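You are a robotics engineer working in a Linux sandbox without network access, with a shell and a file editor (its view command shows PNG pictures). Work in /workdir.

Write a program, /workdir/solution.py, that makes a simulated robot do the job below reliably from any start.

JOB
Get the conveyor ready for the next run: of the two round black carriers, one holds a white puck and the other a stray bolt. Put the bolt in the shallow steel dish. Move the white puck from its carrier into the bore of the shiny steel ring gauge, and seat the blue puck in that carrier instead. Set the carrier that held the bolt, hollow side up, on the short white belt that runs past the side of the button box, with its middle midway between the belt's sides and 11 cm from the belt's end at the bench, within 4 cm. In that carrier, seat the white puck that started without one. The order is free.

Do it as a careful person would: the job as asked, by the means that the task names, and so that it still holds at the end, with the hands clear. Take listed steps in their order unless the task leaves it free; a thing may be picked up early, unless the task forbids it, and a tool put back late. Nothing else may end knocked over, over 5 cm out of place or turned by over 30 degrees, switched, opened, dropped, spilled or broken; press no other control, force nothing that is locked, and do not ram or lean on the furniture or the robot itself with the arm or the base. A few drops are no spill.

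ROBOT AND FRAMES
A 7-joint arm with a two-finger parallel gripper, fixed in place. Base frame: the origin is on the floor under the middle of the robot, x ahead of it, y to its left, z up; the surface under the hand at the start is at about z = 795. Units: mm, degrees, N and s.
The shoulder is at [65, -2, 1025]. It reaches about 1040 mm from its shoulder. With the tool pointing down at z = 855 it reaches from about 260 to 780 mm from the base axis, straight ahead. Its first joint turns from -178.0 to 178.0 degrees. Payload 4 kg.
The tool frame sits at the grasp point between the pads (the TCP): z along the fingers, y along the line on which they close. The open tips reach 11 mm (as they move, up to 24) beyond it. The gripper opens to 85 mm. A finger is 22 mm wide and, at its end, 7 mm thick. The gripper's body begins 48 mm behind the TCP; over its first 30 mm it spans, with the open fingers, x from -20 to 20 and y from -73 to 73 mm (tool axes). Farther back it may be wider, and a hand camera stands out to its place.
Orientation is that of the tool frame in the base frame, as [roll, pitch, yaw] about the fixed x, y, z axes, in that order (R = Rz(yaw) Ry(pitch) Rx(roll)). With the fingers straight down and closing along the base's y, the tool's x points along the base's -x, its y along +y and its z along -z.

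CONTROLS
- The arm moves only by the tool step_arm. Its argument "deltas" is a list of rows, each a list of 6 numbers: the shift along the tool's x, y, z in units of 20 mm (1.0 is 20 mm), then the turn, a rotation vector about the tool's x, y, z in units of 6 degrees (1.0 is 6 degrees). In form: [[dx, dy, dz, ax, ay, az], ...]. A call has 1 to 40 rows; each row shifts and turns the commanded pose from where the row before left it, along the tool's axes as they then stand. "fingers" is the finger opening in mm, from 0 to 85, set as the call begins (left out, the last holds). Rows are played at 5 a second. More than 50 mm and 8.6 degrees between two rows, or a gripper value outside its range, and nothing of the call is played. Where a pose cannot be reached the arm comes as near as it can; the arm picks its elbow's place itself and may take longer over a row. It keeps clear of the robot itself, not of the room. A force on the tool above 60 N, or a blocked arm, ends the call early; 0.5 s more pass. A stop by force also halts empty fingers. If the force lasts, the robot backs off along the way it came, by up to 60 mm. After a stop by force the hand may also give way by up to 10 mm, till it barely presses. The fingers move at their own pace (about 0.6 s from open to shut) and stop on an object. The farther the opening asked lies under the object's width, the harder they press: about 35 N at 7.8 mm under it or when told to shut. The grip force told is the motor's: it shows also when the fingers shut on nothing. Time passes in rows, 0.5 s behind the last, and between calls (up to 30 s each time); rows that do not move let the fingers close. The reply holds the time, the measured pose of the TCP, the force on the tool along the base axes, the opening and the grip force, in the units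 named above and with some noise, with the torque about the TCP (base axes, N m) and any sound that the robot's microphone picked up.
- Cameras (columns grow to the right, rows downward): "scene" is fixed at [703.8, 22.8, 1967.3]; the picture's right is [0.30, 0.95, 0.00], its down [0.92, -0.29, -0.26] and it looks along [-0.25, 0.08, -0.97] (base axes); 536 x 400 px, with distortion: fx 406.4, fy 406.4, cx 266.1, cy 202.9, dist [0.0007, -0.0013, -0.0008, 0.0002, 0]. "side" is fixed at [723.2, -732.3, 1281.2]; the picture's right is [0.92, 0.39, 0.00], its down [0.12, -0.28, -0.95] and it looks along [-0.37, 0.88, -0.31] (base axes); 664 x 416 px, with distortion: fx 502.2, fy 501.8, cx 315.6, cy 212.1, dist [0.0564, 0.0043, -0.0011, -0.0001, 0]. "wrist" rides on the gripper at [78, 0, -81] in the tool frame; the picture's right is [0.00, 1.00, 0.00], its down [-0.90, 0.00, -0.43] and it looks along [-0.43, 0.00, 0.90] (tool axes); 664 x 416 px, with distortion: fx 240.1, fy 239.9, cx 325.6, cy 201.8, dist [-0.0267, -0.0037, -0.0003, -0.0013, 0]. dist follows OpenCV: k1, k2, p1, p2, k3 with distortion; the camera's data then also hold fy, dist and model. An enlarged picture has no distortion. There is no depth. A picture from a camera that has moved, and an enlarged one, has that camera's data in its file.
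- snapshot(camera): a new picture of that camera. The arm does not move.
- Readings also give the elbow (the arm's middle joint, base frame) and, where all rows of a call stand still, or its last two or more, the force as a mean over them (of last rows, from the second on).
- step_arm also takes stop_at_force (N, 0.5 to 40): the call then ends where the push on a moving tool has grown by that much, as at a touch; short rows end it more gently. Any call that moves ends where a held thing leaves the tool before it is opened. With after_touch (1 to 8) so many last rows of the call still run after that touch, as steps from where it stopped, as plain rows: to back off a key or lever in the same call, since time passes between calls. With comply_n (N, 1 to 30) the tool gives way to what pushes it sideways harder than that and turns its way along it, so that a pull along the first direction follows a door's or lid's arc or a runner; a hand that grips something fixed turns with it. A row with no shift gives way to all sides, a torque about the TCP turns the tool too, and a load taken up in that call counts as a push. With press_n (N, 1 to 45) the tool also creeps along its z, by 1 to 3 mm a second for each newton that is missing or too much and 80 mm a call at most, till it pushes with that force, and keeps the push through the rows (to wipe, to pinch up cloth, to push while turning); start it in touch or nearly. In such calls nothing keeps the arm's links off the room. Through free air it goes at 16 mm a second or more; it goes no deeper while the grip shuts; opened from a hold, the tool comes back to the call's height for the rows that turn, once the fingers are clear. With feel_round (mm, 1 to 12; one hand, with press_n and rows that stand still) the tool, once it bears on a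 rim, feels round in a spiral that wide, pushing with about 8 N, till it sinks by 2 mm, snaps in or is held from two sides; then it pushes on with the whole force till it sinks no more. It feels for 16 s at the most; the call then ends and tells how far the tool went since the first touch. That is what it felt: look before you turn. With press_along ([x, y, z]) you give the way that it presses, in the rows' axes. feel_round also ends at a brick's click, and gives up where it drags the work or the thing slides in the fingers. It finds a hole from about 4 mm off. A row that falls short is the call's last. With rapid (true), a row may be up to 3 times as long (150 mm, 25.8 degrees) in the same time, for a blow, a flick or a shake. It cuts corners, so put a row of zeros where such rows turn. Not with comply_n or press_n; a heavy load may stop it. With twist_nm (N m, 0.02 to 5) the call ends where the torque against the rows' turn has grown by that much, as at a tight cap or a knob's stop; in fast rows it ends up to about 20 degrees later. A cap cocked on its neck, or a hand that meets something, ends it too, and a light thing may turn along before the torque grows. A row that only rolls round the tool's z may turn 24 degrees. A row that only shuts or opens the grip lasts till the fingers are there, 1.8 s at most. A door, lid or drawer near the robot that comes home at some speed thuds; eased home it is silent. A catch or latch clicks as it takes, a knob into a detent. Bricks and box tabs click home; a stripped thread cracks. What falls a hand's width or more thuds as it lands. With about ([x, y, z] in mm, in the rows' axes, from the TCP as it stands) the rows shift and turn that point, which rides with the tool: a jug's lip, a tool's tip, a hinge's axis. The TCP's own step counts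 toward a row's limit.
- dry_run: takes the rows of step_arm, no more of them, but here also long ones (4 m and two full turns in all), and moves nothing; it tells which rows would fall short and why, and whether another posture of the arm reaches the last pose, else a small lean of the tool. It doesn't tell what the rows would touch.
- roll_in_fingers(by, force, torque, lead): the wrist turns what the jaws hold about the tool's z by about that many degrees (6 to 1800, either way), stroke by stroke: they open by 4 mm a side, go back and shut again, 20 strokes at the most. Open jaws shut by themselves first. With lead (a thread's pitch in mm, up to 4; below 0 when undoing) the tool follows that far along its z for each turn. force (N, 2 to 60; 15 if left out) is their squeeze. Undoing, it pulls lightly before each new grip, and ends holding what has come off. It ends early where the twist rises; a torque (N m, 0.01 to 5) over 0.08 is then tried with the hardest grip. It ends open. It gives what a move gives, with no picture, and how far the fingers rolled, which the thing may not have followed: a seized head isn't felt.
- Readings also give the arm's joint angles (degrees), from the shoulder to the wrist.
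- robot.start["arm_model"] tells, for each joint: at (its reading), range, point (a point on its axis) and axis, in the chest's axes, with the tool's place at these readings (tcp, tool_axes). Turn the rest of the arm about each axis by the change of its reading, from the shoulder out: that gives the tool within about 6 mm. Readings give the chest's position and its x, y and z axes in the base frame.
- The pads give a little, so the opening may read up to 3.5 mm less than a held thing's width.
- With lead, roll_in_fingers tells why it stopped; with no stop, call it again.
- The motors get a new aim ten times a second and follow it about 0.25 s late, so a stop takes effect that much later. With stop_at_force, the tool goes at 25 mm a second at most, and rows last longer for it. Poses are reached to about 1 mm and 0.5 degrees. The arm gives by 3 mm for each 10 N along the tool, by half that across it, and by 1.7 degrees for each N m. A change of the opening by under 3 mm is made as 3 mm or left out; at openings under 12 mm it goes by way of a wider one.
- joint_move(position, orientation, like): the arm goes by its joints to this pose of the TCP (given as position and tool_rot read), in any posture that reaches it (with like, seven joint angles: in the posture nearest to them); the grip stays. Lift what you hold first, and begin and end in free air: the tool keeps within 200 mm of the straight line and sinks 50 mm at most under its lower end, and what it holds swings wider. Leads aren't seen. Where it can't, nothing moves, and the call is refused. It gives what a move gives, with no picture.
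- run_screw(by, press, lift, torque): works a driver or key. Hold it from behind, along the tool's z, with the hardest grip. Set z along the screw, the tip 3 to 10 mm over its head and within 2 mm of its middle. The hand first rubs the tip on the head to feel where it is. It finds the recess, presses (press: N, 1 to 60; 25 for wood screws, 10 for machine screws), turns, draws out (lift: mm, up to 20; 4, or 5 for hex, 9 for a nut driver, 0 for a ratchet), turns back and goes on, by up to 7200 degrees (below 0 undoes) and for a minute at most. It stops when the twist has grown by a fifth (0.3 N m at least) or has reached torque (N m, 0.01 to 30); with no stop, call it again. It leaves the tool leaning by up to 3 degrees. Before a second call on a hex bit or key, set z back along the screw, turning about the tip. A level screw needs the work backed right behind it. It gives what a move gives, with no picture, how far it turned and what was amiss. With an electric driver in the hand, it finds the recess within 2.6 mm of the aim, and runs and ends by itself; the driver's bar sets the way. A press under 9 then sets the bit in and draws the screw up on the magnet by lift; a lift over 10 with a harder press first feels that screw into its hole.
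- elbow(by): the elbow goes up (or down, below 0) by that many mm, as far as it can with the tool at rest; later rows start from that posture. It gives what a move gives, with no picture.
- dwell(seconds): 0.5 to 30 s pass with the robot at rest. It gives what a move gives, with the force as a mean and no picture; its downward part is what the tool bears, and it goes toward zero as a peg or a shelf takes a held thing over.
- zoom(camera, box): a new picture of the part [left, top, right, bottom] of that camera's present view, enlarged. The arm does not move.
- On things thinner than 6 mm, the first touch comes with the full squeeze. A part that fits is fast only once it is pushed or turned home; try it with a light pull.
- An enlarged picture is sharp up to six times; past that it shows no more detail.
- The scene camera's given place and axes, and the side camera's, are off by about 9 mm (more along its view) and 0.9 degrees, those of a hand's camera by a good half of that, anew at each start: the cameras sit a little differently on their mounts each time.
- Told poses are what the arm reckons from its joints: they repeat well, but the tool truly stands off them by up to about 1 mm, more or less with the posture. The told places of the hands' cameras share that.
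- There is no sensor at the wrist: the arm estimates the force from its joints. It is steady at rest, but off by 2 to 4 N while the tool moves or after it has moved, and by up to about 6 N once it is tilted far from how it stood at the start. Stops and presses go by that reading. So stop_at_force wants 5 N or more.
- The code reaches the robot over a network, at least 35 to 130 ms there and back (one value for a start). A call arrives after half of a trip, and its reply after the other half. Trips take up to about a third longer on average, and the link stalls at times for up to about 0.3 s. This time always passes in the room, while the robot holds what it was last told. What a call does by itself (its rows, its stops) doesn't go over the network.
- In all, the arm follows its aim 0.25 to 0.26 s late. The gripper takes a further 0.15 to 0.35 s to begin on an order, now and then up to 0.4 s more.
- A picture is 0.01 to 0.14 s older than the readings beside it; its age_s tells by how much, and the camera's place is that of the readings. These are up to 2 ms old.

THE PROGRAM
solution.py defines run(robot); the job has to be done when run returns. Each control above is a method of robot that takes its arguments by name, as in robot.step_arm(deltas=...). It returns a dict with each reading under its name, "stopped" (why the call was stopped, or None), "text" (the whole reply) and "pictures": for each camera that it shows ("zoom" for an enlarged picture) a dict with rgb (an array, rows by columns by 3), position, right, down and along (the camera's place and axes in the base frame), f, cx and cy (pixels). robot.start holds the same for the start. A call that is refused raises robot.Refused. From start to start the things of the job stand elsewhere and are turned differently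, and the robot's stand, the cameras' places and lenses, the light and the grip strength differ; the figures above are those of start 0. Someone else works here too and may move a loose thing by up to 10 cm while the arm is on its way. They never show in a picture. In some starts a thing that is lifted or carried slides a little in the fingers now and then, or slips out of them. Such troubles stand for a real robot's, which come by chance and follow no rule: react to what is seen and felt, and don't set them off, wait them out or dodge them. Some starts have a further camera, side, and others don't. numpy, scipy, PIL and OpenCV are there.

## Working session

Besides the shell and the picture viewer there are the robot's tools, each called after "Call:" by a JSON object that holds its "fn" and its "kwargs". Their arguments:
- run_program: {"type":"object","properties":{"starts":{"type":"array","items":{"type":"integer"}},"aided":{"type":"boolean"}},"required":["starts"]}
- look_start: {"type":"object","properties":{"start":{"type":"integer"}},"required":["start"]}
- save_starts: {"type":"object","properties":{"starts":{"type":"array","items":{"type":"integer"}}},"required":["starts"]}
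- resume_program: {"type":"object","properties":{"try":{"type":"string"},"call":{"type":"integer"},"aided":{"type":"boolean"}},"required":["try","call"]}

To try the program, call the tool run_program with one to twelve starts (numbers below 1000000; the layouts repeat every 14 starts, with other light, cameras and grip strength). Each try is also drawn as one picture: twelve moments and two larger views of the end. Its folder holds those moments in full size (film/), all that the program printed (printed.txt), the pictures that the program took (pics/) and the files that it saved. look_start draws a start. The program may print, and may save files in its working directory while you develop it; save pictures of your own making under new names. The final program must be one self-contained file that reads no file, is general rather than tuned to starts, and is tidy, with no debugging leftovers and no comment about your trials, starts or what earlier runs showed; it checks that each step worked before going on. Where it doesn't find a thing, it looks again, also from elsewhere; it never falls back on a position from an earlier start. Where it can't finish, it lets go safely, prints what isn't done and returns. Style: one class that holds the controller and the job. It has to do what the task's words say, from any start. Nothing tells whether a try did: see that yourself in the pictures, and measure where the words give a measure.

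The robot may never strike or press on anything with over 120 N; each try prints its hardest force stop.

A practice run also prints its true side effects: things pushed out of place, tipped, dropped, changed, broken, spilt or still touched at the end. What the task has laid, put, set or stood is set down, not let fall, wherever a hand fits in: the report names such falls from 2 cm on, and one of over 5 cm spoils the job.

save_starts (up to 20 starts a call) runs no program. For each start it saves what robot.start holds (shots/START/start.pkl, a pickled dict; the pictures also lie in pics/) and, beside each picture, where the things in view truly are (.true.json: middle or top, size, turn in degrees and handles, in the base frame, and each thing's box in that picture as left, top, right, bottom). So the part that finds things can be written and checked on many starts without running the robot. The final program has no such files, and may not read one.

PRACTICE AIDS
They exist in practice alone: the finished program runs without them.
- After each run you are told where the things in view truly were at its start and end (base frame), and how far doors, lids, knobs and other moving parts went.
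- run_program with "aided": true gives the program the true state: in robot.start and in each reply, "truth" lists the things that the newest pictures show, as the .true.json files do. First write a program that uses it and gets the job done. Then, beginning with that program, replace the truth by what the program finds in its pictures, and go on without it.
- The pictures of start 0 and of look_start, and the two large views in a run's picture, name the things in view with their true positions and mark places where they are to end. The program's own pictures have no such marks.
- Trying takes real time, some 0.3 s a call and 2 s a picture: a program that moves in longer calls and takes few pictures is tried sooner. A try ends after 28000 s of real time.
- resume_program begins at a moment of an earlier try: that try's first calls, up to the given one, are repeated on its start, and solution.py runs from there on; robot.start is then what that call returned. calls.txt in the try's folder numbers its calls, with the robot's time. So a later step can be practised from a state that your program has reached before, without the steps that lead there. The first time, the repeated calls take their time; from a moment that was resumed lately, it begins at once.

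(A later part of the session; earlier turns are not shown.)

View /workdir/my/scene_0.png

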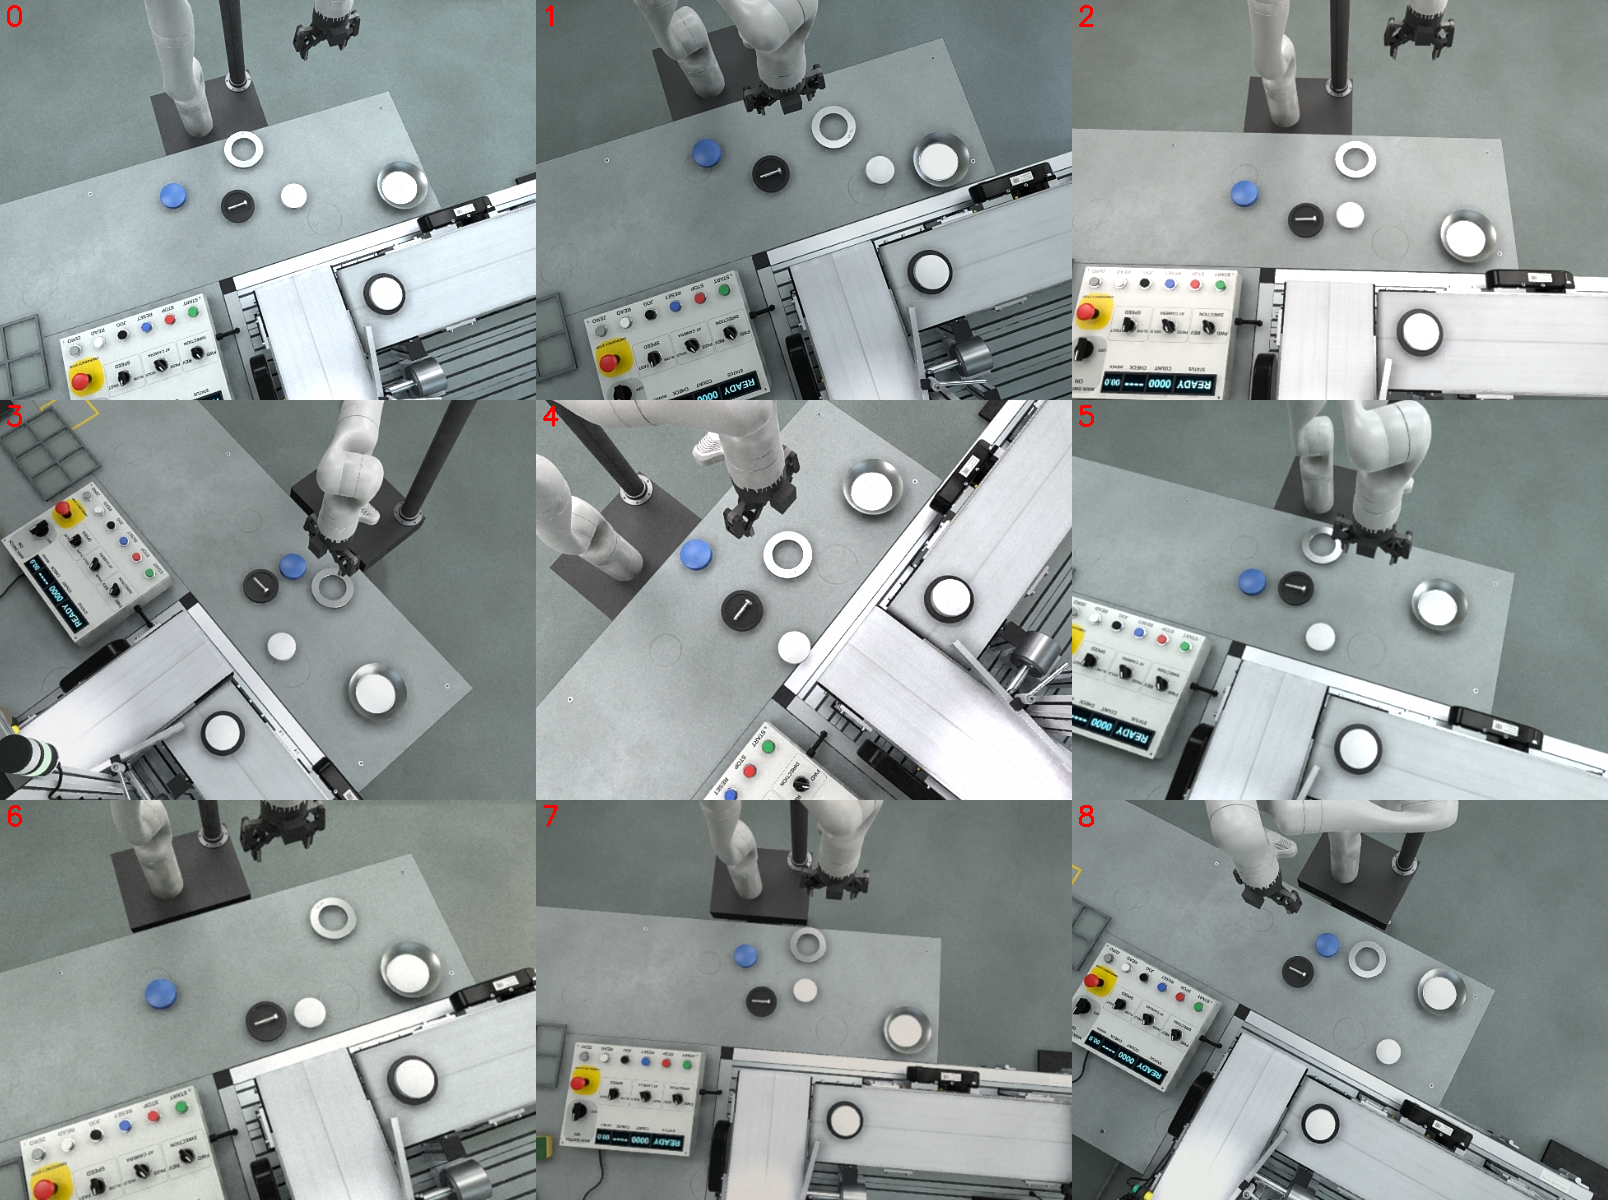

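View /workdir/my/scene_1.png

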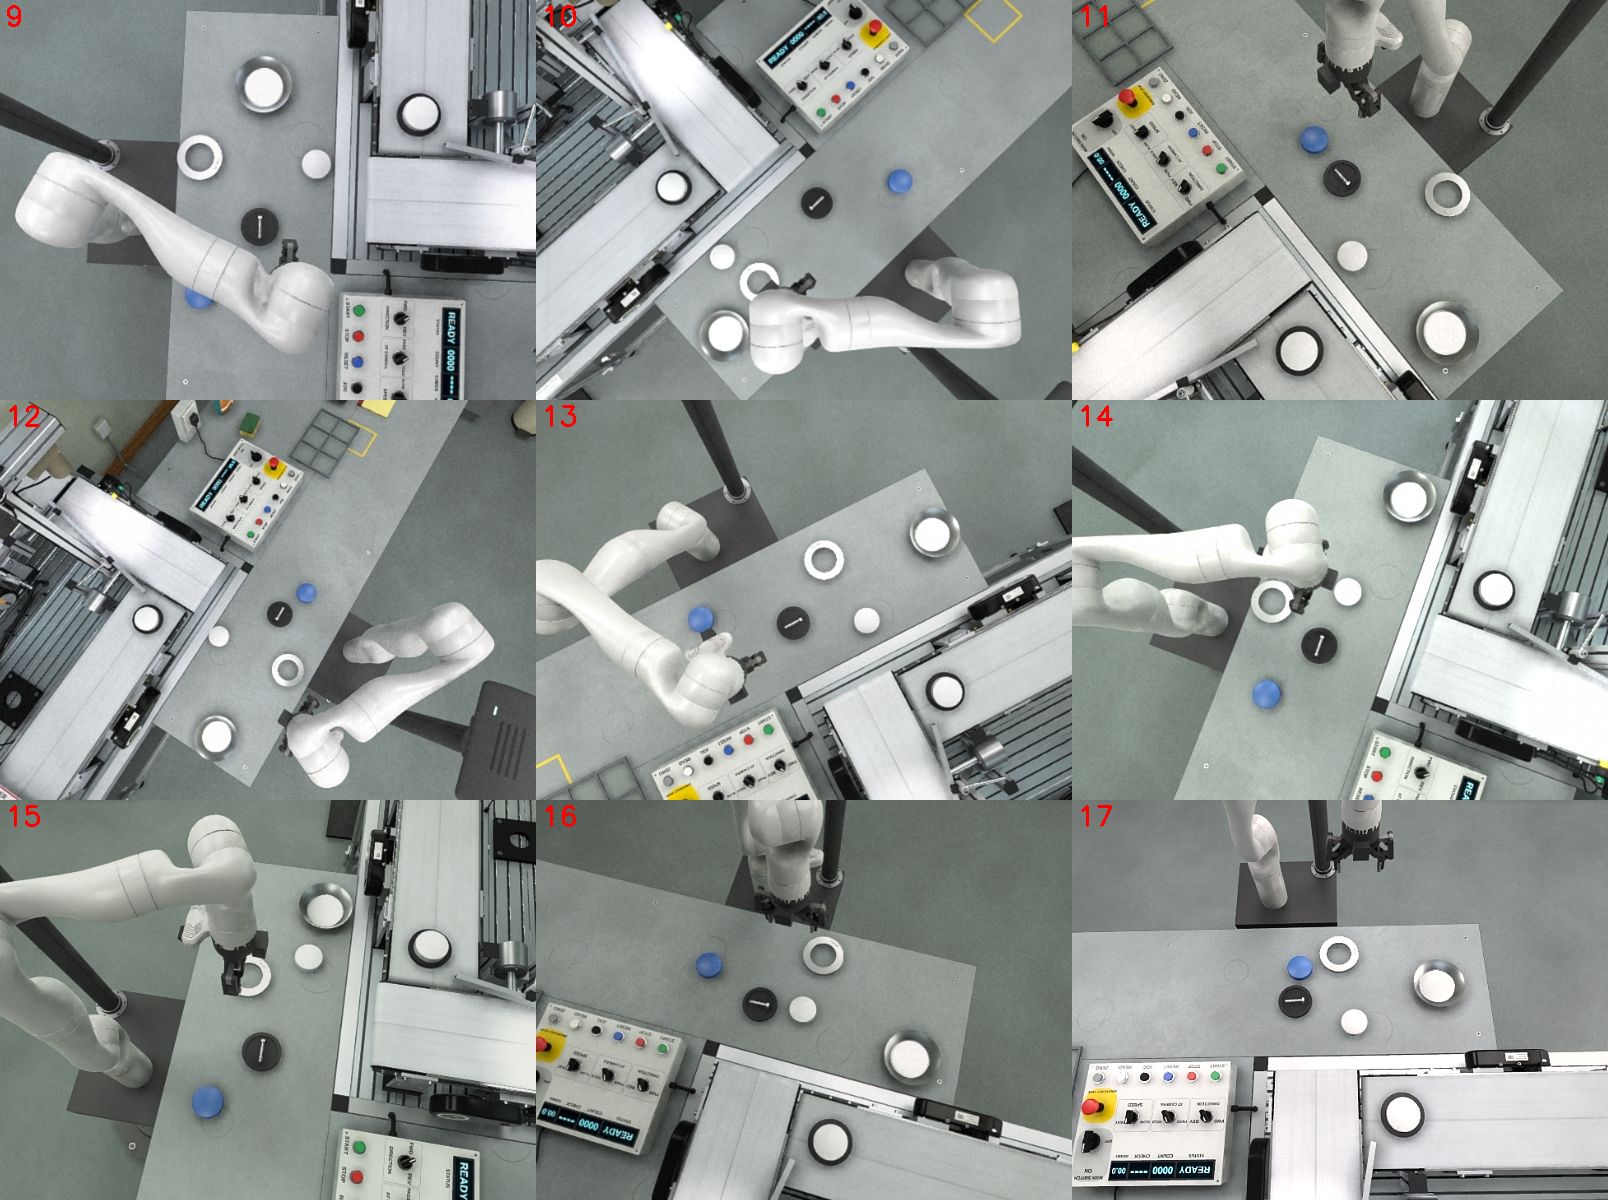

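```bash
cd /workdir; cat > base.py <<'E'
import numpy as np, cv2, pickle, time
from scipy.spatial.transform import Rotation as Rot

def frame(az, tilt=0.0):
    """tool axes: x (camera side) toward azimuth az, fingers leaning toward az by tilt"""
    return (Rot.from_euler('z', az, degrees=True) * Rot.from_euler('y', -tilt, degrees=True) * Rot.from_euler('x', 180, degrees=True)).as_matrix()

class Base:
    def __init__(s, robot):
        s.robot = robot; s.r = robot.start; s.log = []
        s.sync()
    def pose(s):
        return np.array(s.r['position'], float), Rot.from_euler('xyz', s.r['tool_rot'], degrees=True).as_matrix()
    def sync(s):
        s.p, s.R = s.pose()
    def rows(s, p, R, step=30, turn=7):
        d = np.array(p, float) - s.p
        rv = Rot.from_matrix(s.R.T @ R).as_rotvec()
        n = int(max(1, np.ceil(np.linalg.norm(d) / step), np.ceil(np.degrees(np.linalg.norm(rv)) / turn)))
        out = []
        for i in range(n):
            Ri = s.R @ Rot.from_rotvec(rv * i / n).as_matrix()
            out.append(list(Ri.T @ d / n / 20) + list(np.degrees(rv) / n / 6))
        return [[float(v) for v in r] for r in out]
    def go(s, p, R=None, step=30, turn=7, **kw):
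        R = s.R if R is None else R
        rows = s.rows(p, R, step, turn)
        for k in range(0, len(rows), 40):
            s.r = s.robot.step_arm(deltas=rows[k:k + 40], **kw)
            if s.r['stopped']: break
        s.p, s.R = np.array(p, float), R
        pm, Rm = s.pose()
        print('go', np.round(p, 1), 'err', np.round(pm - p, 1), np.round(Rot.from_matrix(Rm @ R.T).as_rotvec(degrees=True), 2), 'F', s.r['ft_force'], 'w', s.r['gripper_width'], s.r['grasp_force'], 'q', s.r['joint angles'], 't', s.r['clock'], s.r['stopped'], list(s.r.get('pictures', {})))
        if s.r['stopped']: s.sync()
        return s.r
    def keep(s, tag, r):
        s.log.append((tag, r)); pickle.dump(s.log, open('log.pkl', 'wb'))
E
cat base.py > solution.py; cat >> solution.py <<'E'

def run(robot):
    b = Base(robot)
    T = robot.start['truth']
    print(T)
    r = b.go([400, 150, 1150], frame(100))
    print(r['text'])
    r = b.go([400, 150, 1150], frame(10))
    r = robot.snapshot(camera='wrist'); print(r['text'], r.keys()); b.keep('a', r)
    r = robot.zoom(camera='wrist', box=[232, 100, 432, 225]); print(r['text'], {k: v if k != 'rgb' else v.shape for k, v in r['pictures']['zoom'].items()}); b.keep('z', r)
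    r = robot.zoom(camera='wrist', box=[232, 100, 432, 300]); print(r['text'], {k: v if k != 'rgb' else v.shape for k, v in r['pictures']['zoom'].items()}); b.keep('z', r)
    r = robot.zoom(camera='wrist', box=[0, 0, 664, 416]); print(r['text'], {k: v if k != 'rgb' else v.shape for k, v in r['pictures']['zoom'].items()}); b.keep('z', r)
    r = robot.zoom(camera='scene', box=[200, 230, 470, 400]); print(r['text'], {k: v if k != 'rgb' else v.shape for k, v in r['pictures']['zoom'].items()}); b.keep('z', r)
    r = robot.zoom(camera='side', box=[400, 130, 664, 330]); b.keep('z', r)
    r = robot.zoom(camera='side', box=[170, 260, 380, 390]); b.keep('z', r)
    b.go([680, 180, 1150], frame(15, 35))
    b.keep('b', robot.snapshot(camera='wrist'))
    b.go([720, 290, 1060], frame(24, 35))
    b.keep('b', robot.snapshot(camera='wrist'))
    b.keep('b', robot.snapshot(camera='side'))
    b.go([500, 150, 1100], frame(15, 0))
    b.go([383, 40, 900], frame(10, 0))
    b.keep('b', robot.snapshot(camera='wrist'))
    b.go([400, -200, 900], frame(-20, 0))
    for w in (85, 76, 60, 40, 20, 12, 0):
        b.go([430, -200, 835], fingers=w)
        r = b.go([430, -200, 795], step=4, stop_at_force=8)
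        print(w, r['text'])
        r = robot.dwell(seconds=0.5); print(r['position'], r['ft_force'])
    b.go([430, -200, 900])
E
```

```text
(no output)
```

Call:
{"fn": "run_program", "kwargs": {"starts": [0], "aided": true}}

```text
start 0: the program ran to its end; ended at 53 s after 40 calls; force stops 0; side effects: none; picture: runs/002_start0/film.png
truly, at the start (base frame, mm): bolt middle [383.0, 40.0, 812.0], turned -90.0 degrees; scrap dish top [475.0, 522.0, 799.0], turned -97.0 degrees; puck middle [746.0, 314.0, 963.0], turned -90.0 degrees; ring gauge bore top [217.0, 109.0, 795.0], turned -91.0 degrees; puck middle [295.0, -134.0, 804.0], turned 88.0 degrees; carrier top [746.0, 314.0, 953.0], turned -90.0 degrees; puck carrier middle [383.0, 40.0, 801.0], turned -90.0 degrees; cross belt start top [750.0, 110.0, 945.0], turned -90.0 degrees; puck middle [406.0, 207.0, 804.0], turned 146.0 degrees; carrier top [383.0, 40.0, 803.0], turned -90.0 degrees; ring gauge middle [217.0, 109.0, 802.0], turned -91.0 degrees
truly, at the end (base frame, mm): bolt middle [383.0, 40.0, 812.0], turned -90.0 degrees; scrap dish top [475.0, 522.0, 799.0], turned -97.0 degrees; puck middle [746.0, 314.0, 963.0], turned -90.0 degrees; ring gauge bore top [217.0, 109.0, 795.0], turned -91.0 degrees; puck middle [295.0, -134.0, 804.0], turned 88.0 degrees; carrier top [746.0, 314.0, 953.0], turned -90.0 degrees; puck carrier middle [383.0, 40.0, 801.0], turned -90.0 degrees; cross belt start top [750.0, 110.0, 945.0], turned -90.0 degrees; puck middle [406.0, 207.0, 804.0], turned 146.0 degrees; carrier top [383.0, 40.0, 803.0], turned -90.0 degrees; stop button middle [639.0, -217.0, 874.0], slid to -0.0 (shut 0.0, open 4.0); start button middle [639.0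, -155.0, 874.0], slid to -0.0 (shut 0.0, open 4.0); reset button middle [639.0, -279.0, 874.0], slid to -0.0 (shut 0.0, open 4.0); jog button middle [639.0, -341.0, 874.0], slid to -0.0 (shut 0.0, open 4.0); read button middle [639.0, -403.0, 874.0], slid to -0.0 (shut 0.0, open 4.0); direction switch middle [740.0, -170.0, 881.0], turned to -30.0 degrees (shut -30.0, open 30.0)
truly, parts that move: start button slides from 0 (shut) to 4 (open) mm: -0 at the start, -0 to -0 on the way, -0 at the end; direction switch turns from -30 (shut) to 30 (open) degrees: -30 at the start, -30 to -30 on the way, -30 at the end; stop button slides from 0 (shut) to 4 (open) mm: -0 at the start, -0 to -0 on the way, -0 at the end; reset button slides from 0 (shut) to 4 (open) mm: -0 at the start, -0 to -0 on the way, -0 at the end; jog button slides from 0 (shut) to 4 (open) mm: -0 at the start, -0 to -0 on the way, -0 at the end; read button slides from 0 (shut) to 4 (open) mm: -0 at the start, -0 to -0 on the way, -0 at the end
xes: [[1.0, 0.0, 0.0], [0.0, 1.0, 0.0], [0.0, 0.0, 1.0]]
stopped in row 6: the force on the tool changed by as much as was asked; the commanded pose now lies on the row's line, as far along as the tool got
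[430.0, -200.1, 819.1] [-0.5, 0.7, 0.6]
go [ 430 -200  835] err [-0.4  0.2  0.2] [ 0.06 -0.13 -0.  ] F [0.7, 0.3, 0.5] w 12.4 0.0 q [-3.3, 34.6, 36.5, 109.7, -28.4, 44.9, 35.6] t 44.2 None []
go [ 430 -200  795] err [-0.3  0.  24.2] [ 0.09 -0.03 -0.  ] F [0.7, 0.0, 1.9] w 12.4 0.0 q [-4.5, 36.2, 35.0, 110.4, -29.8, 42.6, 36.7] t 46.1 stopped in row 6: the force on the tool changed by as much as was asked; the commanded pose now lies on the row's line, as far along as the tool got []
12 clock: 46.1
position: [429.7, -200.0, 819.2]
tool_rot: [179.9, 0.1, -20.1]
ft_force: [0.7, 0.0, 1.9]
torque: [-0.04, 0.07, 0.0]
gripper_width: 12.4
grasp_force: 0.0
joint angles: [-4.5, 36.2, 35.0, 110.4, -29.8, 42.6, 36.7]
elbow: [309.8, -26.1, 1362.1]
joints allow a turn about the tool's z of: [250.0, -230.0]
chest position: [0.2, -0.1, 1024.6]
chest axes: [[1.0, 0.0, 0.0], [0.0, 1.0, 0.0], [0.0, 0.0, 1.0]]
stopped in row 6: the force on the tool changed by as much as was asked; the commanded pose now lies on the row's line, as far along as the tool got
[429.8, -200.0, 819.2] [0.7, -0.1, 1.2]
go [ 430 -200  835] err [ 0.2 -0.3  0.1] [-0.03 -0.09  0.  ] F [0.1, -0.9, 0.1] w 0.0 25.3 q [-3.6, 34.6, 36.2, 109.5, -28.1, 44.9, 35.2] t 48.6 None []
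go [ 430 -200  795] err [ 0.1  0.  23.8] [0.  0.  0.1] F [0.2, -1.4, 1.1] w 0.0 24.6 q [-4.7, 36.2, 34.6, 110.4, -29.5, 42.5, 36.4] t 50.4 stopped in row 6: the force on the tool changed by as much as was asked; the commanded pose now lies on the row's line, as far along as the tool got []
0 clock: 50.4
position: [430.1, -200.0, 818.8]
tool_rot: [179.9, 0.1, -20.0]
ft_force: [0.2, -1.4, 1.1]
torque: [0.12, 0.1, 0.13]
gripper_width: 0.0
grasp_force: 24.6
joint angles: [-4.7, 36.2, 34.6, 110.4, -29.5, 42.5, 36.4]
elbow: [310.1, -26.9, 1362.1]
joints allow a turn about the tool's z of: [250.0, -230.0]
chest position: [0.2, -0.1, 1024.6]
chest axes: [[1.0, 0.0, 0.0], [0.0, 1.0, 0.0], [0.0, 0.0, 1.0]]
stopped in row 6: the force on the tool changed by as much as was asked; the commanded pose now lies on the row's line, as far along as the tool got
[430.4, -200.0, 818.8] [0.3, -1.6, 0.2]
go [ 430 -200  900] err [-0.2  0.3  0.6] [-0.07 -0.19 -0.1 ] F [0.0, -0.4, 1.4] w 0.0 25.0 q [-0.6, 27.9, 39.6, 105.4, -21.5, 54.3, 29.5] t 52.7 None []
```

```bash
cd /workdir; ls runs/002_start0 runs/002_start0/pics; grep -v "^chest\|^elbow\|^torque\|^joint angles\|^grasp_force\|^clock\|^stopped in\|^tool_rot\|^ft_force\|^position\|^gripper_w\|^joints allow" runs/002_start0/printed.txt | cut -c1-420 | sed -n 2,60p | sed 's/stopped in row.*//'; head -20 runs/002_start0/calls.txt | cut -c1-150
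```

```text
runs/002_start0:
calls.txt
film
film.png
log.pkl
pics
printed.txt
solution.py

runs/002_start0/pics:
000_scene.json
000_scene.png
000_side.json
000_side.png
000_wrist.json
000_wrist.png
004_wrist.json
004_wrist.png
005_zoom.json
005_zoom.png
006_zoom.json
006_zoom.png
007_zoom.json
007_zoom.png
008_zoom.json
008_zoom.png
009_zoom.json
009_zoom.png
010_zoom.json
010_zoom.png
012_wrist.json
012_wrist.png
015_wrist.json
015_wrist.png
016_side.json
016_side.png
020_wrist.json
020_wrist.png
go [ 400  150 1150] err [-0.2 -0.5 -0.9] [ 0.28  0.15 -0.2 ] F [-1.0, -0.5, 0.4] w 85.2 0.1 q [42.3, 7.7, 22.9, 79.6, -3.3, 93.3, 80.0] t 3.0 None []
go [ 400  150 1150] err [ 0.3  0.6 -0.3] [ 0.08  0.12 -0.  ] F [0.5, -1.1, 0.5] w 85.2 0.0 q [50.6, 8.2, 32.8, 79.6, -4.6, 93.5, -8.4] t 6.2 None []
taken dict_keys(['stopped', 'text', 'taken', 'truth', 'pictures'])
3.28 times; it has an f, cx and cy of its own {'position': array([ 477.7,  163.7, 1231. ]), 'right': array([ 0.1749, -0.9846, -0.0019]), 'down': array([-0.8878, -0.1585,  0.432 ]), 'along': array([-0.4257, -0.0739, -0.9018]), 'f': 787.4, 'cx': 309.8, 'cy': 338.0, 'age_s': 0.046, 'rgb': (415, 664, 3)}
2.05 times; it has an f, cx and cy of its own {'position': array([ 477.7,  163.7, 1231. ]), 'right': array([ 0.1753, -0.9846, -0.0018]), 'down': array([-0.8878, -0.1588,  0.4321]), 'along': array([-0.4257, -0.0741, -0.9018]), 'f': 491.9, 'cx': 318.1, 'cy': 211.2, 'age_s': 0.036, 'rgb': (415, 664, 3)}
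0.83 times; it has an f, cx and cy of its own {'position': array([ 477.8,  163.7, 1231. ]), 'right': array([ 0.1755, -0.9845, -0.0017]), 'down': array([-0.8877, -0.159 ,  0.4321]), 'along': array([-0.4257, -0.0743, -0.9018]), 'f': 198.2, 'cx': 315.7, 'cy': 198.5, 'age_s': 0.05, 'rgb': (415, 664, 3)}
1.98 times; it has an f, cx and cy of its own {'position': array([ 703.8,   22.8, 1967.3]), 'right': array([0.3019, 0.9533, 0.    ]), 'down': array([ 0.9203, -0.2915, -0.261 ]), 'along': array([-0.2488,  0.0788, -0.9653]), 'f': 806.5, 'cx': 131.2, 'cy': -9.5, 'age_s': 0.111, 'rgb': (396, 536, 3)}
go [ 680  180 1150] err [ 0.1  0.2 -0.7] [-0.26  0.03  0.03] F [-0.5, 0.3, -1.1] w 85.2 0.0 q [36.8, 22.8, 32.3, 71.7, -17.9, 54.2, 10.8] t 9.6 None []
go [ 720  290 1060] err [-0.1  0.1  0.6] [-0.12  0.27  0.  ] F [-1.7, -0.7, -0.1] w 85.2 0.2 q [37.5, 35.2, 26.7, 67.3, -24.1, 47.0, 15.5] t 12.0 None []
go [ 500  150 1100] err [ 0.1  0.8 -0.8] [-0.05  0.19  0.1 ] F [0.1, -0.7, 0.4] w 85.2 0.0 q [39.3, 22.5, 32.9, 71.2, -12.0, 89.9, 6.8] t 15.3 None []
go [383  40 900] err [-0.6  0.3 -0.5] [-0.08 -0.12 -0.  ] F [-0.5, -0.7, 0.9] w 85.2 0.1 q [35.3, 15.5, 34.7, 122.0, -12.1, 45.6, 16.9] t 17.8 None []
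go [ 400 -200  900] err [-0.1 -0.2 -0.1] [ 0.1   0.28 -0.2 ] F [0.6, -0.8, -0.7] w 85.2 0.1 q [1.1, 26.0, 43.9, 109.9, -22.2, 53.1, 33.4] t 20.3 None []
go [ 430 -200  835] err [-0.4 -0.3 -0.4] [-0.09  0.03  0.  ] F [-0.6, 0.4, -0.8] w 85.2 0.1 q [-2.6, 34.9, 37.7, 109.8, -29.4, 45.2, 36.6] t 21.6 None []
go [ 430 -200  795] err [-0.6  0.  10.9] [-0.19  0.07 -0.  ] F [-1.8, 1.9, 1.5] w 85.2 0.9 q [-3.9, 38.1, 36.0, 111.2, -33.1, 41.3, 39.7] t 24.1 
85 clock: 24.1
[429.4, -200.0, 805.9] [-2.0, 1.4, 0.8]
go [ 430 -200  835] err [-0.3 -0.1 -0.2] [ 0.06 -0.13  0.  ] F [0.1, 0.8, 0.4] w 76.4 0.1 q [-2.2, 35.0, 38.3, 109.9, -29.8, 45.3, 37.0] t 26.5 None []
go [ 430 -200  795] err [-0.7 -0.2 14.1] [ 0.   0.  -0.1] F [-1.5, 0.0, 3.0] w 76.4 0.2 q [-4.0, 37.7, 35.8, 111.0, -32.2, 41.6, 38.9] t 28.9 
76 clock: 28.9
[429.6, -200.2, 809.2] [-1.6, -0.5, 2.1]
go [ 430 -200  835] err [0.7 0.1 0. ] [-0.03 -0.09  0.1 ] F [-1.2, -0.5, -0.9] w 60.4 0.0 q [-2.5, 35.0, 37.8, 109.7, -29.4, 45.2, 36.4] t 31.3 None []
go [ 430 -200  795] err [-0.6  0.  18.9] [-0.  -0.   0.1] F [-0.4, 0.5, 1.0] w 60.4 0.0 q [-4.1, 37.1, 35.7, 110.8, -31.3, 42.1, 38.1] t 33.4 
60 clock: 33.4
[430.7, -199.3, 813.8] [0.7, 0.1, -0.3]
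go [ 430 -200  835] err [ 1.1  0.6 -0.5] [-0.03 -0.09  0.  ] F [0.1, 0.0, -0.8] w 40.4 0.1 q [-2.7, 34.9, 37.3, 109.6, -29.1, 45.1, 36.1] t 35.8 None []
go [ 430 -200  795] err [ 1.4  0.1 22.5] [0. 0. 0.] F [0.6, -0.3, 1.3] w 40.4 0.1 q [-4.0, 36.7, 35.6, 110.3, -30.6, 42.6, 37.2] t 37.7 
40 clock: 37.7
[431.4, -199.8, 817.5] [0.4, -0.3, 0.7]
go [ 430 -200  835] err [ 0.1 -0.6 -0.5] [0. 0. 0.] F [0.8, 0.3, 0.2] w 20.4 0.1 q [-3.1, 34.8, 36.9, 109.6, -28.7, 45.0, 35.9] t 40.0 None []
go [ 430 -200  795] err [-0.1 -0.2 24.1] [ 0.03  0.09 -0.1 ] F [-0.4, 0.6, 1.2] w 20.4 0.0 q [-4.2, 36.4, 35.4, 110.4, -30.1, 42.7, 36.9] t 41.9 
20 clock: 41.9
[430.0, -200.1, 819.1] [-0.5, 0.7, 0.6]
go [ 430 -200  835] err [-0.4  0.2  0.2] [ 0.06 -0.13 -0.  ] F [0.7, 0.3, 0.5] w 12.4 0.0 q [-3.3, 34.6, 36.5, 109.7, -28.4, 44.9, 35.6] t 44.2 None []
go [ 430 -200  795] err [-0.3  0.  24.2] [ 0.09 -0.03 -0.  ] F [0.7, 0.0, 1.9] w 12.4 0.0 q [-4.5, 36.2, 35.0, 110.4, -29.8, 42.6, 36.7] t 46.1 
12 clock: 46.1
[429.8, -200.0, 819.2] [0.7, -0.1, 1.2]
go [ 430 -200  835] err [ 0.2 -0.3  0.1] [-0.03 -0.09  0.  ] F [0.1, -0.9, 0.1] w 0.0 25.3 q [-3.6, 34.6, 36.2, 109.5, -28.1, 44.9, 35.2] t 48.6 None []
go [ 430 -200  795] err [ 0.1  0.  23.8] [0.  0.  0.1] F [0.2, -1.4, 1.1] w 0.0 24.6 q [-4.7, 36.2, 34.6, 110.4, -29.5, 42.5, 36.4] t 50.4 
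0 clock: 50.4
[430.4, -200.0, 818.8] [0.3, -1.6, 0.2]
go [ 430 -200  900] err [-0.2  0.3  0.6] [-0.07 -0.19 -0.1 ] F [0.0, -0.4, 1.4] w 0.0 25.0 q [-0.6, 27.9, 39.6, 105.4, -21.5, 54.3, 29.5] t 52.7 None []
1 3.0 s step_arm
2 6.2 s step_arm
3 6.2 s snapshot
4 6.3 s zoom
5 6.4 s zoom
6 6.5 s zoom
7 6.6 s zoom
8 6.7 s zoom
9 6.8 s zoom
10 9.6 s step_arm
11 9.7 s snapshot
12 12.0 s step_arm
13 12.1 s snapshot
14 12.2 s snapshot
15 15.3 s step_arm
16 17.8 s step_arm
17 17.9 s snapshot
18 20.3 s step_arm
19 21.6 s step_arm
20 24.1 s step_arm
```

```bash
cd /workdir; cat > mont.py <<'E'
import sys,cv2,numpy as np
def mont(ims,cols,out,scale=1.0):
    ims=[cv2.imread(i) if isinstance(i,str) else i for i in ims]
    ims=[cv2.resize(i,None,fx=scale,fy=scale,interpolation=cv2.INTER_AREA) if scale!=1 else i for i in ims]
    ims=[cv2.cvtColor(i,cv2.COLOR_GRAY2BGR) if i.ndim==2 else i for i in ims]
    h=max(i.shape[0] for i in ims); w=max(i.shape[1] for i in ims)
    rows=(len(ims)+cols-1)//cols
    M=np.zeros((rows*h,cols*w,3),np.uint8)
    for k,i in enumerate(ims): M[k//cols*h:k//cols*h+i.shape[0],k%cols*w:k%cols*w+i.shape[1]]=i
    cv2.imwrite(out,M)
if __name__=='__main__':
    mont(sys.argv[3:],int(sys.argv[1]),'my/m.png',float(sys.argv[2]))
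E
cd runs/002_start0/pics; P=$PWD; cd /workdir; python3 mont.py 2 1 $P/{004_wrist,020_wrist,009_zoom,010_zoom,012_wrist,015_wrist,016_side,005_zoom}.png
```

```text
(no output)
```

View /workdir/my/m.png

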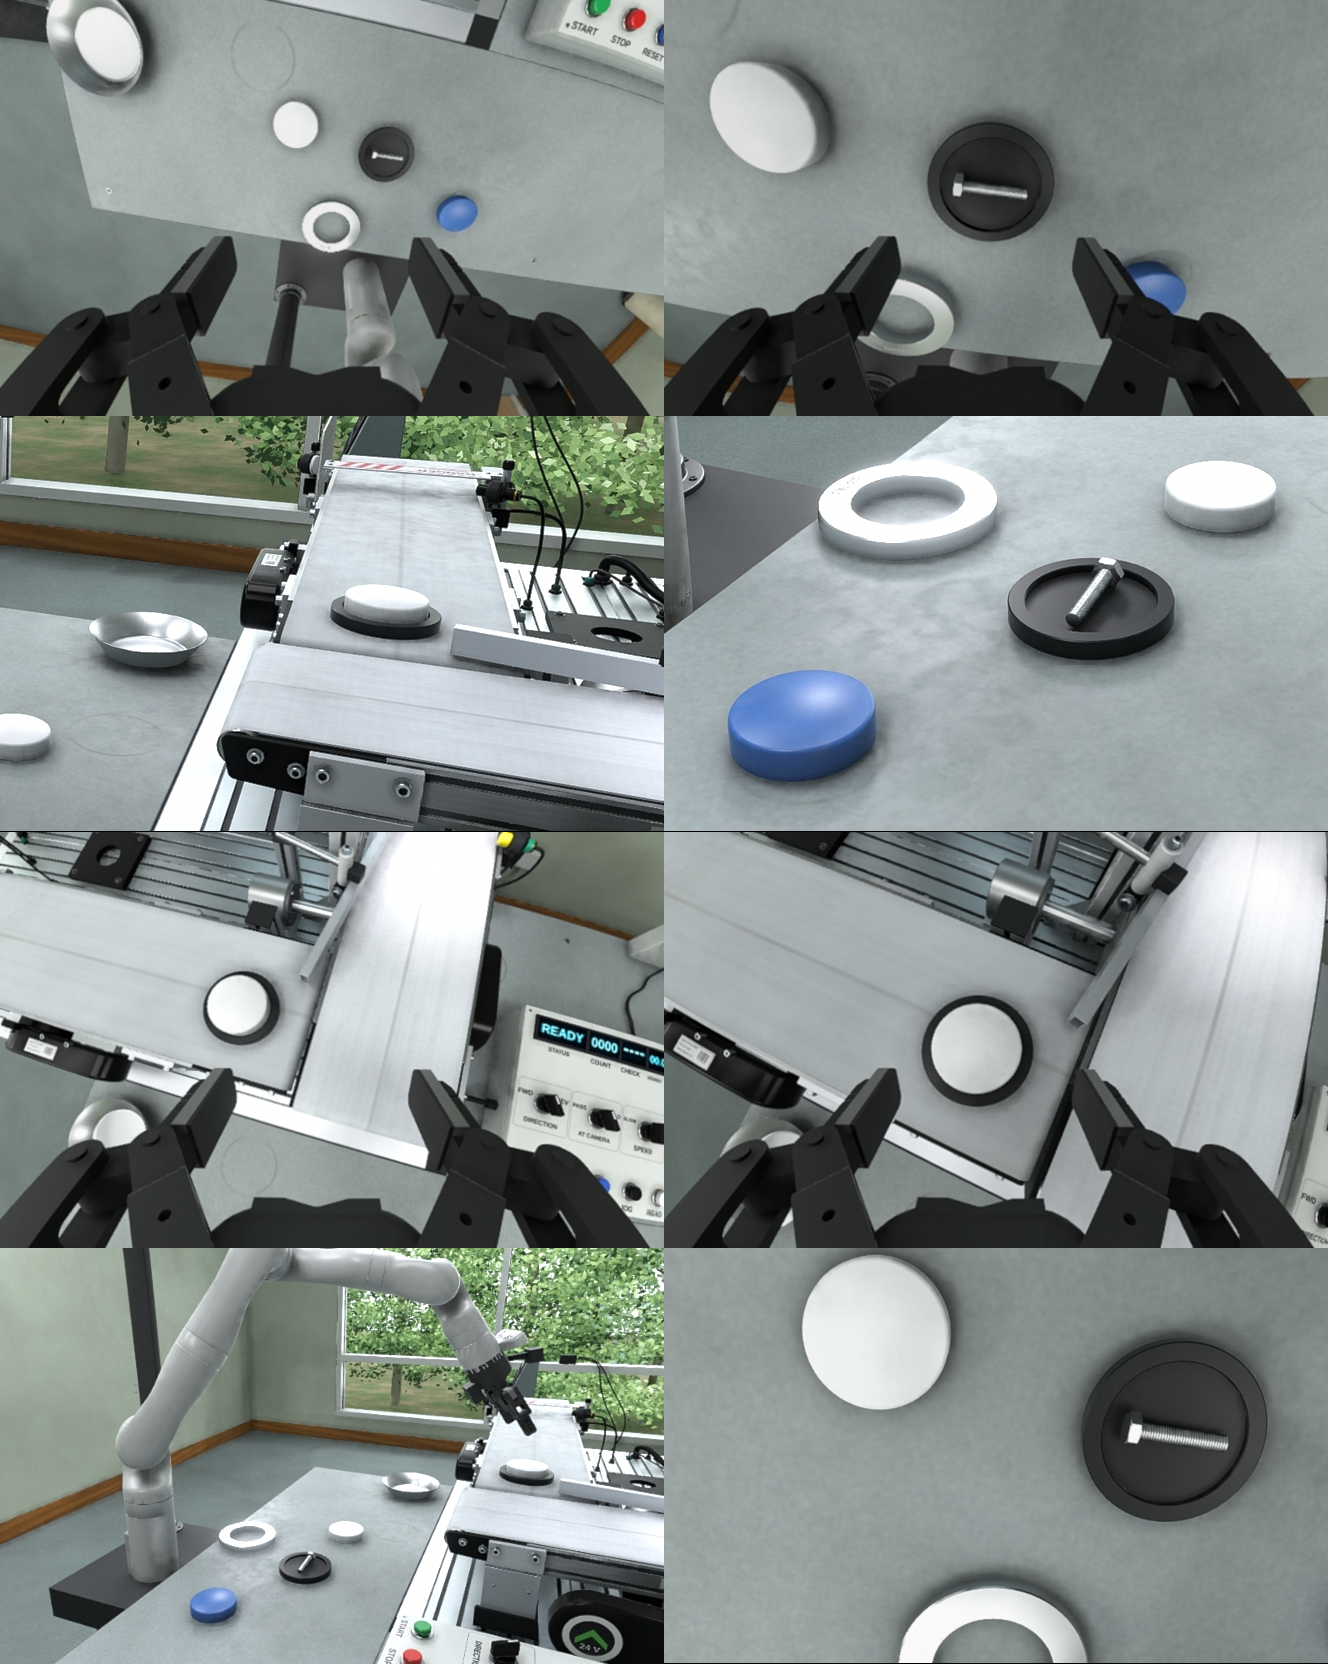

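```bash
cd /workdir; cat base.py > solution.py; cat >> solution.py <<'E'

def box(pic, P, half):
    d = np.array(P) - pic['position']
    z = d @ pic['along']
    u = pic['cx'] + pic['f'] * (d @ pic['right']) / z; v = pic['cy'] + pic['f'] * (d @ pic['down']) / z
    h = half * pic['f'] / z
    H, W = pic['rgb'].shape[:2]
    return [int(max(0, u - h * W / H)), int(max(0, v - h)), int(min(W, u + h * W / H)), int(min(H, v + h))]

def run(robot):
    b = Base(robot)
    side = robot.start['pictures']['side']
    r = robot.joint_move(position=[450, 0, 1000], orientation=[180, 0, 23], like=[0, 20, 0, 100, 0, 60, 23]); print(r['text']); b.r = r; b.sync()
    b.go([450, 0, 1000], frame(23))
    b.keep('hand', robot.zoom(camera='side', box=box(side, [450, 0, 1100], 160))); b.keep('pose', b.r)
    b.go([450, 0, 1000], frame(113))
    b.keep('hand', robot.zoom(camera='side', box=box(side, [450, 0, 1100], 160))); b.keep('pose', b.r)
    r = robot.elbow(by=300); print(r['text'])
    def over(c, h, az, tilt):
        R = frame(az, tilt)
        b.go(np.array([c[0], c[1], h]) - R @ [78, 0, -81], R)
        r = robot.snapshot(camera='wrist'); b.keep('w', r); b.keep('pose', b.r)
        return r['pictures']['wrist']
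    p = over([217, 109], 960, 140, 25)
    b.keep('z', robot.zoom(camera='wrist', box=box(p, [217, 109, 809], 68)))
    p = over([406, 207], 940, 110, 25)
    b.keep('z', robot.zoom(camera='wrist', box=box(p, [406, 207, 814], 48)))
    p = over([383, 40], 940, 70, 25)
    b.keep('z', robot.zoom(camera='wrist', box=box(p, [383, 40, 808], 58)))
    b.go([450, 100, 1150], frame(20, 20))
    for c in ([560, 450], [560, 200], [560, -100]):
        over(c, 1200, 0, 35)
    over([720, 110], 1200, 0, 35)
    r = robot.dry_run(deltas=b.rows([900, 200, 980], frame(10, 0))); print(r)
E
```

```text
(no output)
```

Call:
{"fn": "run_program", "kwargs": {"starts": [0], "aided": true}}

```text
start 0: the program ran to its end; ended at 31 s after 25 calls; force stops 0; side effects: none; picture: runs/003_start0/film.png
truly, at the start (base frame, mm): bolt middle [383.0, 40.0, 812.0], turned -90.0 degrees; scrap dish top [475.0, 522.0, 799.0], turned -97.0 degrees; puck middle [746.0, 314.0, 963.0], turned -90.0 degrees; ring gauge bore top [217.0, 109.0, 795.0], turned -91.0 degrees; puck middle [295.0, -134.0, 804.0], turned 88.0 degrees; carrier top [746.0, 314.0, 953.0], turned -90.0 degrees; puck carrier middle [383.0, 40.0, 801.0], turned -90.0 degrees; cross belt start top [750.0, 110.0, 945.0], turned -90.0 degrees; puck middle [406.0, 207.0, 804.0], turned 146.0 degrees; carrier top [383.0, 40.0, 803.0], turned -90.0 degrees; ring gauge middle [217.0, 109.0, 802.0], turned -91.0 degrees
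truly, at the end (base frame, mm): bolt middle [383.0, 40.0, 812.0], turned -90.0 degrees; scrap dish top [475.0, 522.0, 799.0], turned -97.0 degrees; puck middle [746.0, 314.0, 963.0], turned -90.0 degrees; ring gauge bore top [217.0, 109.0, 795.0], turned -91.0 degrees; puck middle [295.0, -134.0, 804.0], turned 88.0 degrees; carrier top [746.0, 314.0, 953.0], turned -90.0 degrees; puck carrier middle [383.0, 40.0, 801.0], turned -90.0 degrees; cross belt start top [750.0, 110.0, 945.0], turned -90.0 degrees; puck middle [406.0, 207.0, 804.0], turned 146.0 degrees; carrier top [383.0, 40.0, 803.0], turned -90.0 degrees; puck carrier middle [746.0, 314.0, 952.0], turned -90.0 degrees; start button middle [639.0, -155.0, 874.0], slid to -0.0 (shut 0.0, open 4.0); direction switch middle [740.0, -170.0, 881.0], turned to -30.0 degrees (shut -30.0, open 30.0); stop button middle [639.0, -217.0, 874.0], slid to -0.0 (shut 0.0, open 4.0); camera hold switch middle [740.0, -265.0, 881.0], turned to -30.0 degrees (shut -30.0, open 30.0); reset button middle [639.0, -279.0, 874.0], slid to -0.0 (shut 0.0, open 4.0)
truly, parts that move: start button slides from 0 (shut) to 4 (open) mm: -0 at the start, -0 to -0 on the way, -0 at the end; stop button slides from 0 (shut) to 4 (open) mm: -0 at the start, -0 to -0 on the way, -0 at the end; direction switch turns from -30 (shut) to 30 (open) degrees: -30 at the start, -30 to -30 on the way, -30 at the end; reset button slides from 0 (shut) to 4 (open) mm: -0 at the start, -0 to -0 on the way, -0 at the end; jog button slides from 0 (shut) to 4 (open) mm: -0 at the start, -0 to -0 on the way, -0 at the end; camera hold switch turns from -30 (shut) to 30 (open) degrees: -30 at the start, -30 to -30 on the way, -30 at the end
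re reaches the last pose from here)', 'would fall short': 'row 5, 6, 7, 8, 9 (row 5: joint 4 at its end (1 is at the shoulder); short by 10.0 mm and 2.0 degrees; no clear posture reaches the last pose from here)', 'truth': [{'name': 'bolt', 'centre': [383.0, 40.0, 812.0], 'size': [58.0, 20.0, 17.0], 'yaw': -90.0, 'tilt': 0, 'foot_top_z': [803.0, 820.0]}, {'name': 'scrap dish', 'top': [475.0, 522.0, 799.0], 'size': [81.0, 81.0], 'yaw': -97.0}, {'name': 'puck', 'centre': [746.0, 314.0, 963.0], 'size': [76.0, 76.0, 19.0], 'yaw': -90.0, 'tilt': 0, 'foot_top_z': [953.0, 972.0]}, {'name': 'ring gauge bore', 'top': [217.0, 109.0, 795.0], 'size': [76.0, 76.0], 'yaw': -91.0}, {'name': 'puck', 'centre': [295.0, -134.0, 804.0], 'size': [76.0, 76.0, 19.0], 'yaw': 88.0, 'tilt': 0, 'foot_top_z': [795.0, 814.0]}, {'name': 'carrier', 'top': [746.0, 314.0, 953.0], 'size': [79.0, 79.0], 'yaw': -90.0}, {'name': 'puck carrier', 'centre': [383.0, 40.0, 801.0], 'size': [100.0, 100.0, 13.0], 'yaw': -90.0, 'tilt': 0, 'foot_top_z': [795.0, 808.0]}, {'name': 'cross belt start', 'top': [750.0, 110.0, 945.0], 'size': [150.0, 150.0], 'yaw': -90.0}, {'name': 'puck', 'centre': [406.0, 207.0, 804.0], 'size': [76.0, 76.0, 19.0], 'yaw': 146.0, 'tilt': 0, 'foot_top_z': [795.0, 814.0]}, {'name': 'carrier', 'top': [383.0, 40.0, 803.0], 'size': [79.0, 79.0], 'yaw': -90.0}, {'name': 'puck carrier', 'centre': [746.0, 314.0, 952.0], 'size': [100.0, 100.0, 13.0], 'yaw': -90.0, 'tilt': 0, 'foot_top_z': [945.0, 958.0]}, {'name': 'start button', 'centre': [639.0, -155.0, 874.0], 'handles': [[639.0, -155.0, 878.0]], 'moves': 'slides', 'axis': [0.0, 0.0, -1.0], 'now': -0.0, 'shut_open': [0.0, 4.0]}, {'name': 'direction switch', 'centre': [740.0, -170.0, 881.0], 'handles': [[740.0, -170.0, 887.0]], 'moves': 'turns', 'axis':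 [0.0, 0.0, -1.0], 'pivot': [740.0, -170.0, 865.0], 'now': -30.0, 'shut_open': [-30.0, 30.0]}, {'name': 'stop button', 'centre': [639.0, -217.0, 874.0], 'handles': [[639.0, -217.0, 878.0]], 'moves': 'slides', 'axis': [0.0, 0.0, -1.0], 'now': -0.0, 'shut_open': [0.0, 4.0]}, {'name': 'camera hold switch', 'centre': [740.0, -265.0, 881.0], 'handles': [[740.0, -265.0, 887.0]], 'moves': 'turns', 'axis': [0.0, 0.0, -1.0], 'pivot': [740.0, -265.0, 865.0], 'now': -30.0, 'shut_open': [-30.0, 30.0]}, {'name': 'reset button', 'centre': [639.0, -279.0, 874.0], 'handles': [[639.0, -279.0, 878.0]], 'moves': 'slides', 'axis': [0.0, 0.0, -1.0], 'now': -0.0, 'shut_open': [0.0, 4.0]}], 'pictures': {}}
```

```bash
cd /workdir; cut -c1-200 runs/003_start0/printed.txt | grep -v "^chest\|^torque\|^grasp\|^gripper\|^ft_"; ls runs/003_start0/pics/*zoom.png; python3 mont.py 2 1 runs/003_start0/pics/*zoom.png
```

```text
clock: 5.1
position: [449.9, 0.1, 999.8]
tool_rot: [-179.8, -0.1, 23.2]
joint angles: [0.0, 13.9, 0.5, 99.3, -0.4, 66.8, 23.8]
elbow: [161.0, -5.0, 1433.0]
go [ 450    0 1000] err [ 0.   0.5 -0.1] [-0.26  0.11 -0.3 ] F [-0.3, -0.8, 0.5] w 85.2 0.0 q [0.5, 14.0, 0.5, 99.2, 0.1, 67.0, 22.7] t 5.8 None []
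go [ 450    0 1000] err [-0.4 -0.3  0. ] [-0.13  0.05 -0.2 ] F [0.6, 0.4, -0.6] w 85.2 0.0 q [-11.3, 14.6, -14.2, 98.9, 4.0, 67.0, 108.9] t 9.1 None []
clock: 10.1
position: [449.5, -0.1, 1000.3]
tool_rot: [180.0, 0.1, 112.7]
joint angles: [-11.3, 14.6, -14.1, 98.9, 4.0, 67.0, 108.7]
elbow: [161.1, -26.1, 1431.9]
out of reach, approached as far as the arm can: row 1
go [244.9  85.6 853.6] err [-0.5  0.1 -0.3] [-0.13 -0.02 -0.26] F [-0.4, -1.4, 1.2] w 85.2 0.0 q [-19.5, 23.2, -24.9, 133.2, -11.3, 44.0, 144.0] t 12.6 None []
go [418.5 172.7 833.6] err [ 0.8  0.1 -0.1] [-0.19  0.22 -0.17] F [-1.1, -1.6, 1.2] w 85.2 0.0 q [-7.0, 35.6, -19.8, 112.1, -20.3, 40.5, 116.2] t 14.8 None []
go [370.5   5.7 833.6] err [-0.6 -0.5  0.7] [ 0.06 -0.12 -0.14] F [-1.4, -0.7, 0.2] w 85.2 0.1 q [-39.0, 26.2, -18.9, 133.6, -38.9, 27.5, 127.3] t 16.8 None []
go [ 450  100 1150] err [0.6 1.1 0. ] [-0.05 -0.13 -0.13] F [0.3, -0.4, -0.6] w 85.2 0.0 q [-13.1, -1.8, -24.4, 92.4, -3.7, 69.3, 9.2] t 20.1 None []
go [ 542.6  450.  1088.9] err [ 1.4  0.5 -1.4] [-0.16  0.2  -0.11] F [-1.1, 1.4, -0.2] w 85.2 0.1 q [42.7, 36.3, -26.6, 61.5, 48.7, 72.8, -72.6] t 23.3 None []
go [ 542.6  200.  1088.9] err [ 0.  -0.6 -0.7] [ 0.   0.1 -0.3] F [0.3, 0.7, 1.1] w 85.2 0.1 q [9.8, 11.0, -28.0, 98.3, 34.8, 47.6, -54.7] t 25.7 None []
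go [ 542.6 -100.  1088.9] err [-1.1 -0.5 -0.3] [ 0.08  0.1  -0.14] F [-0.9, -0.9, 0.8] w 85.2 0.1 q [-27.9, 3.5, -10.0, 105.6, -15.6, 38.5, 27.3] t 28.4 None []
go [ 702.6  110.  1088.9] err [ 0.6 -1.5 -0.8] [-0.33  0.2  -0.43] F [-0.8, -0.1, -1.4] w 85.2 0.0 q [6.2, 24.8, -11.0, 77.8, 19.1, 45.3, -24.6] t 30.9 None []
{'stopped': None, 'text': 'would fall short: row 5, 6, 7, 8, 9 (row 5: joint 4 at its end (1 is at the shoulder); short by 10.0 mm and 2.0 degrees; no clear posture reaches the last pose from here)', 
runs/003_start0/pics/004_zoom.png
runs/003_start0/pics/006_zoom.png
runs/003_start0/pics/011_zoom.png
runs/003_start0/pics/014_zoom.png
runs/003_start0/pics/017_zoom.png
```

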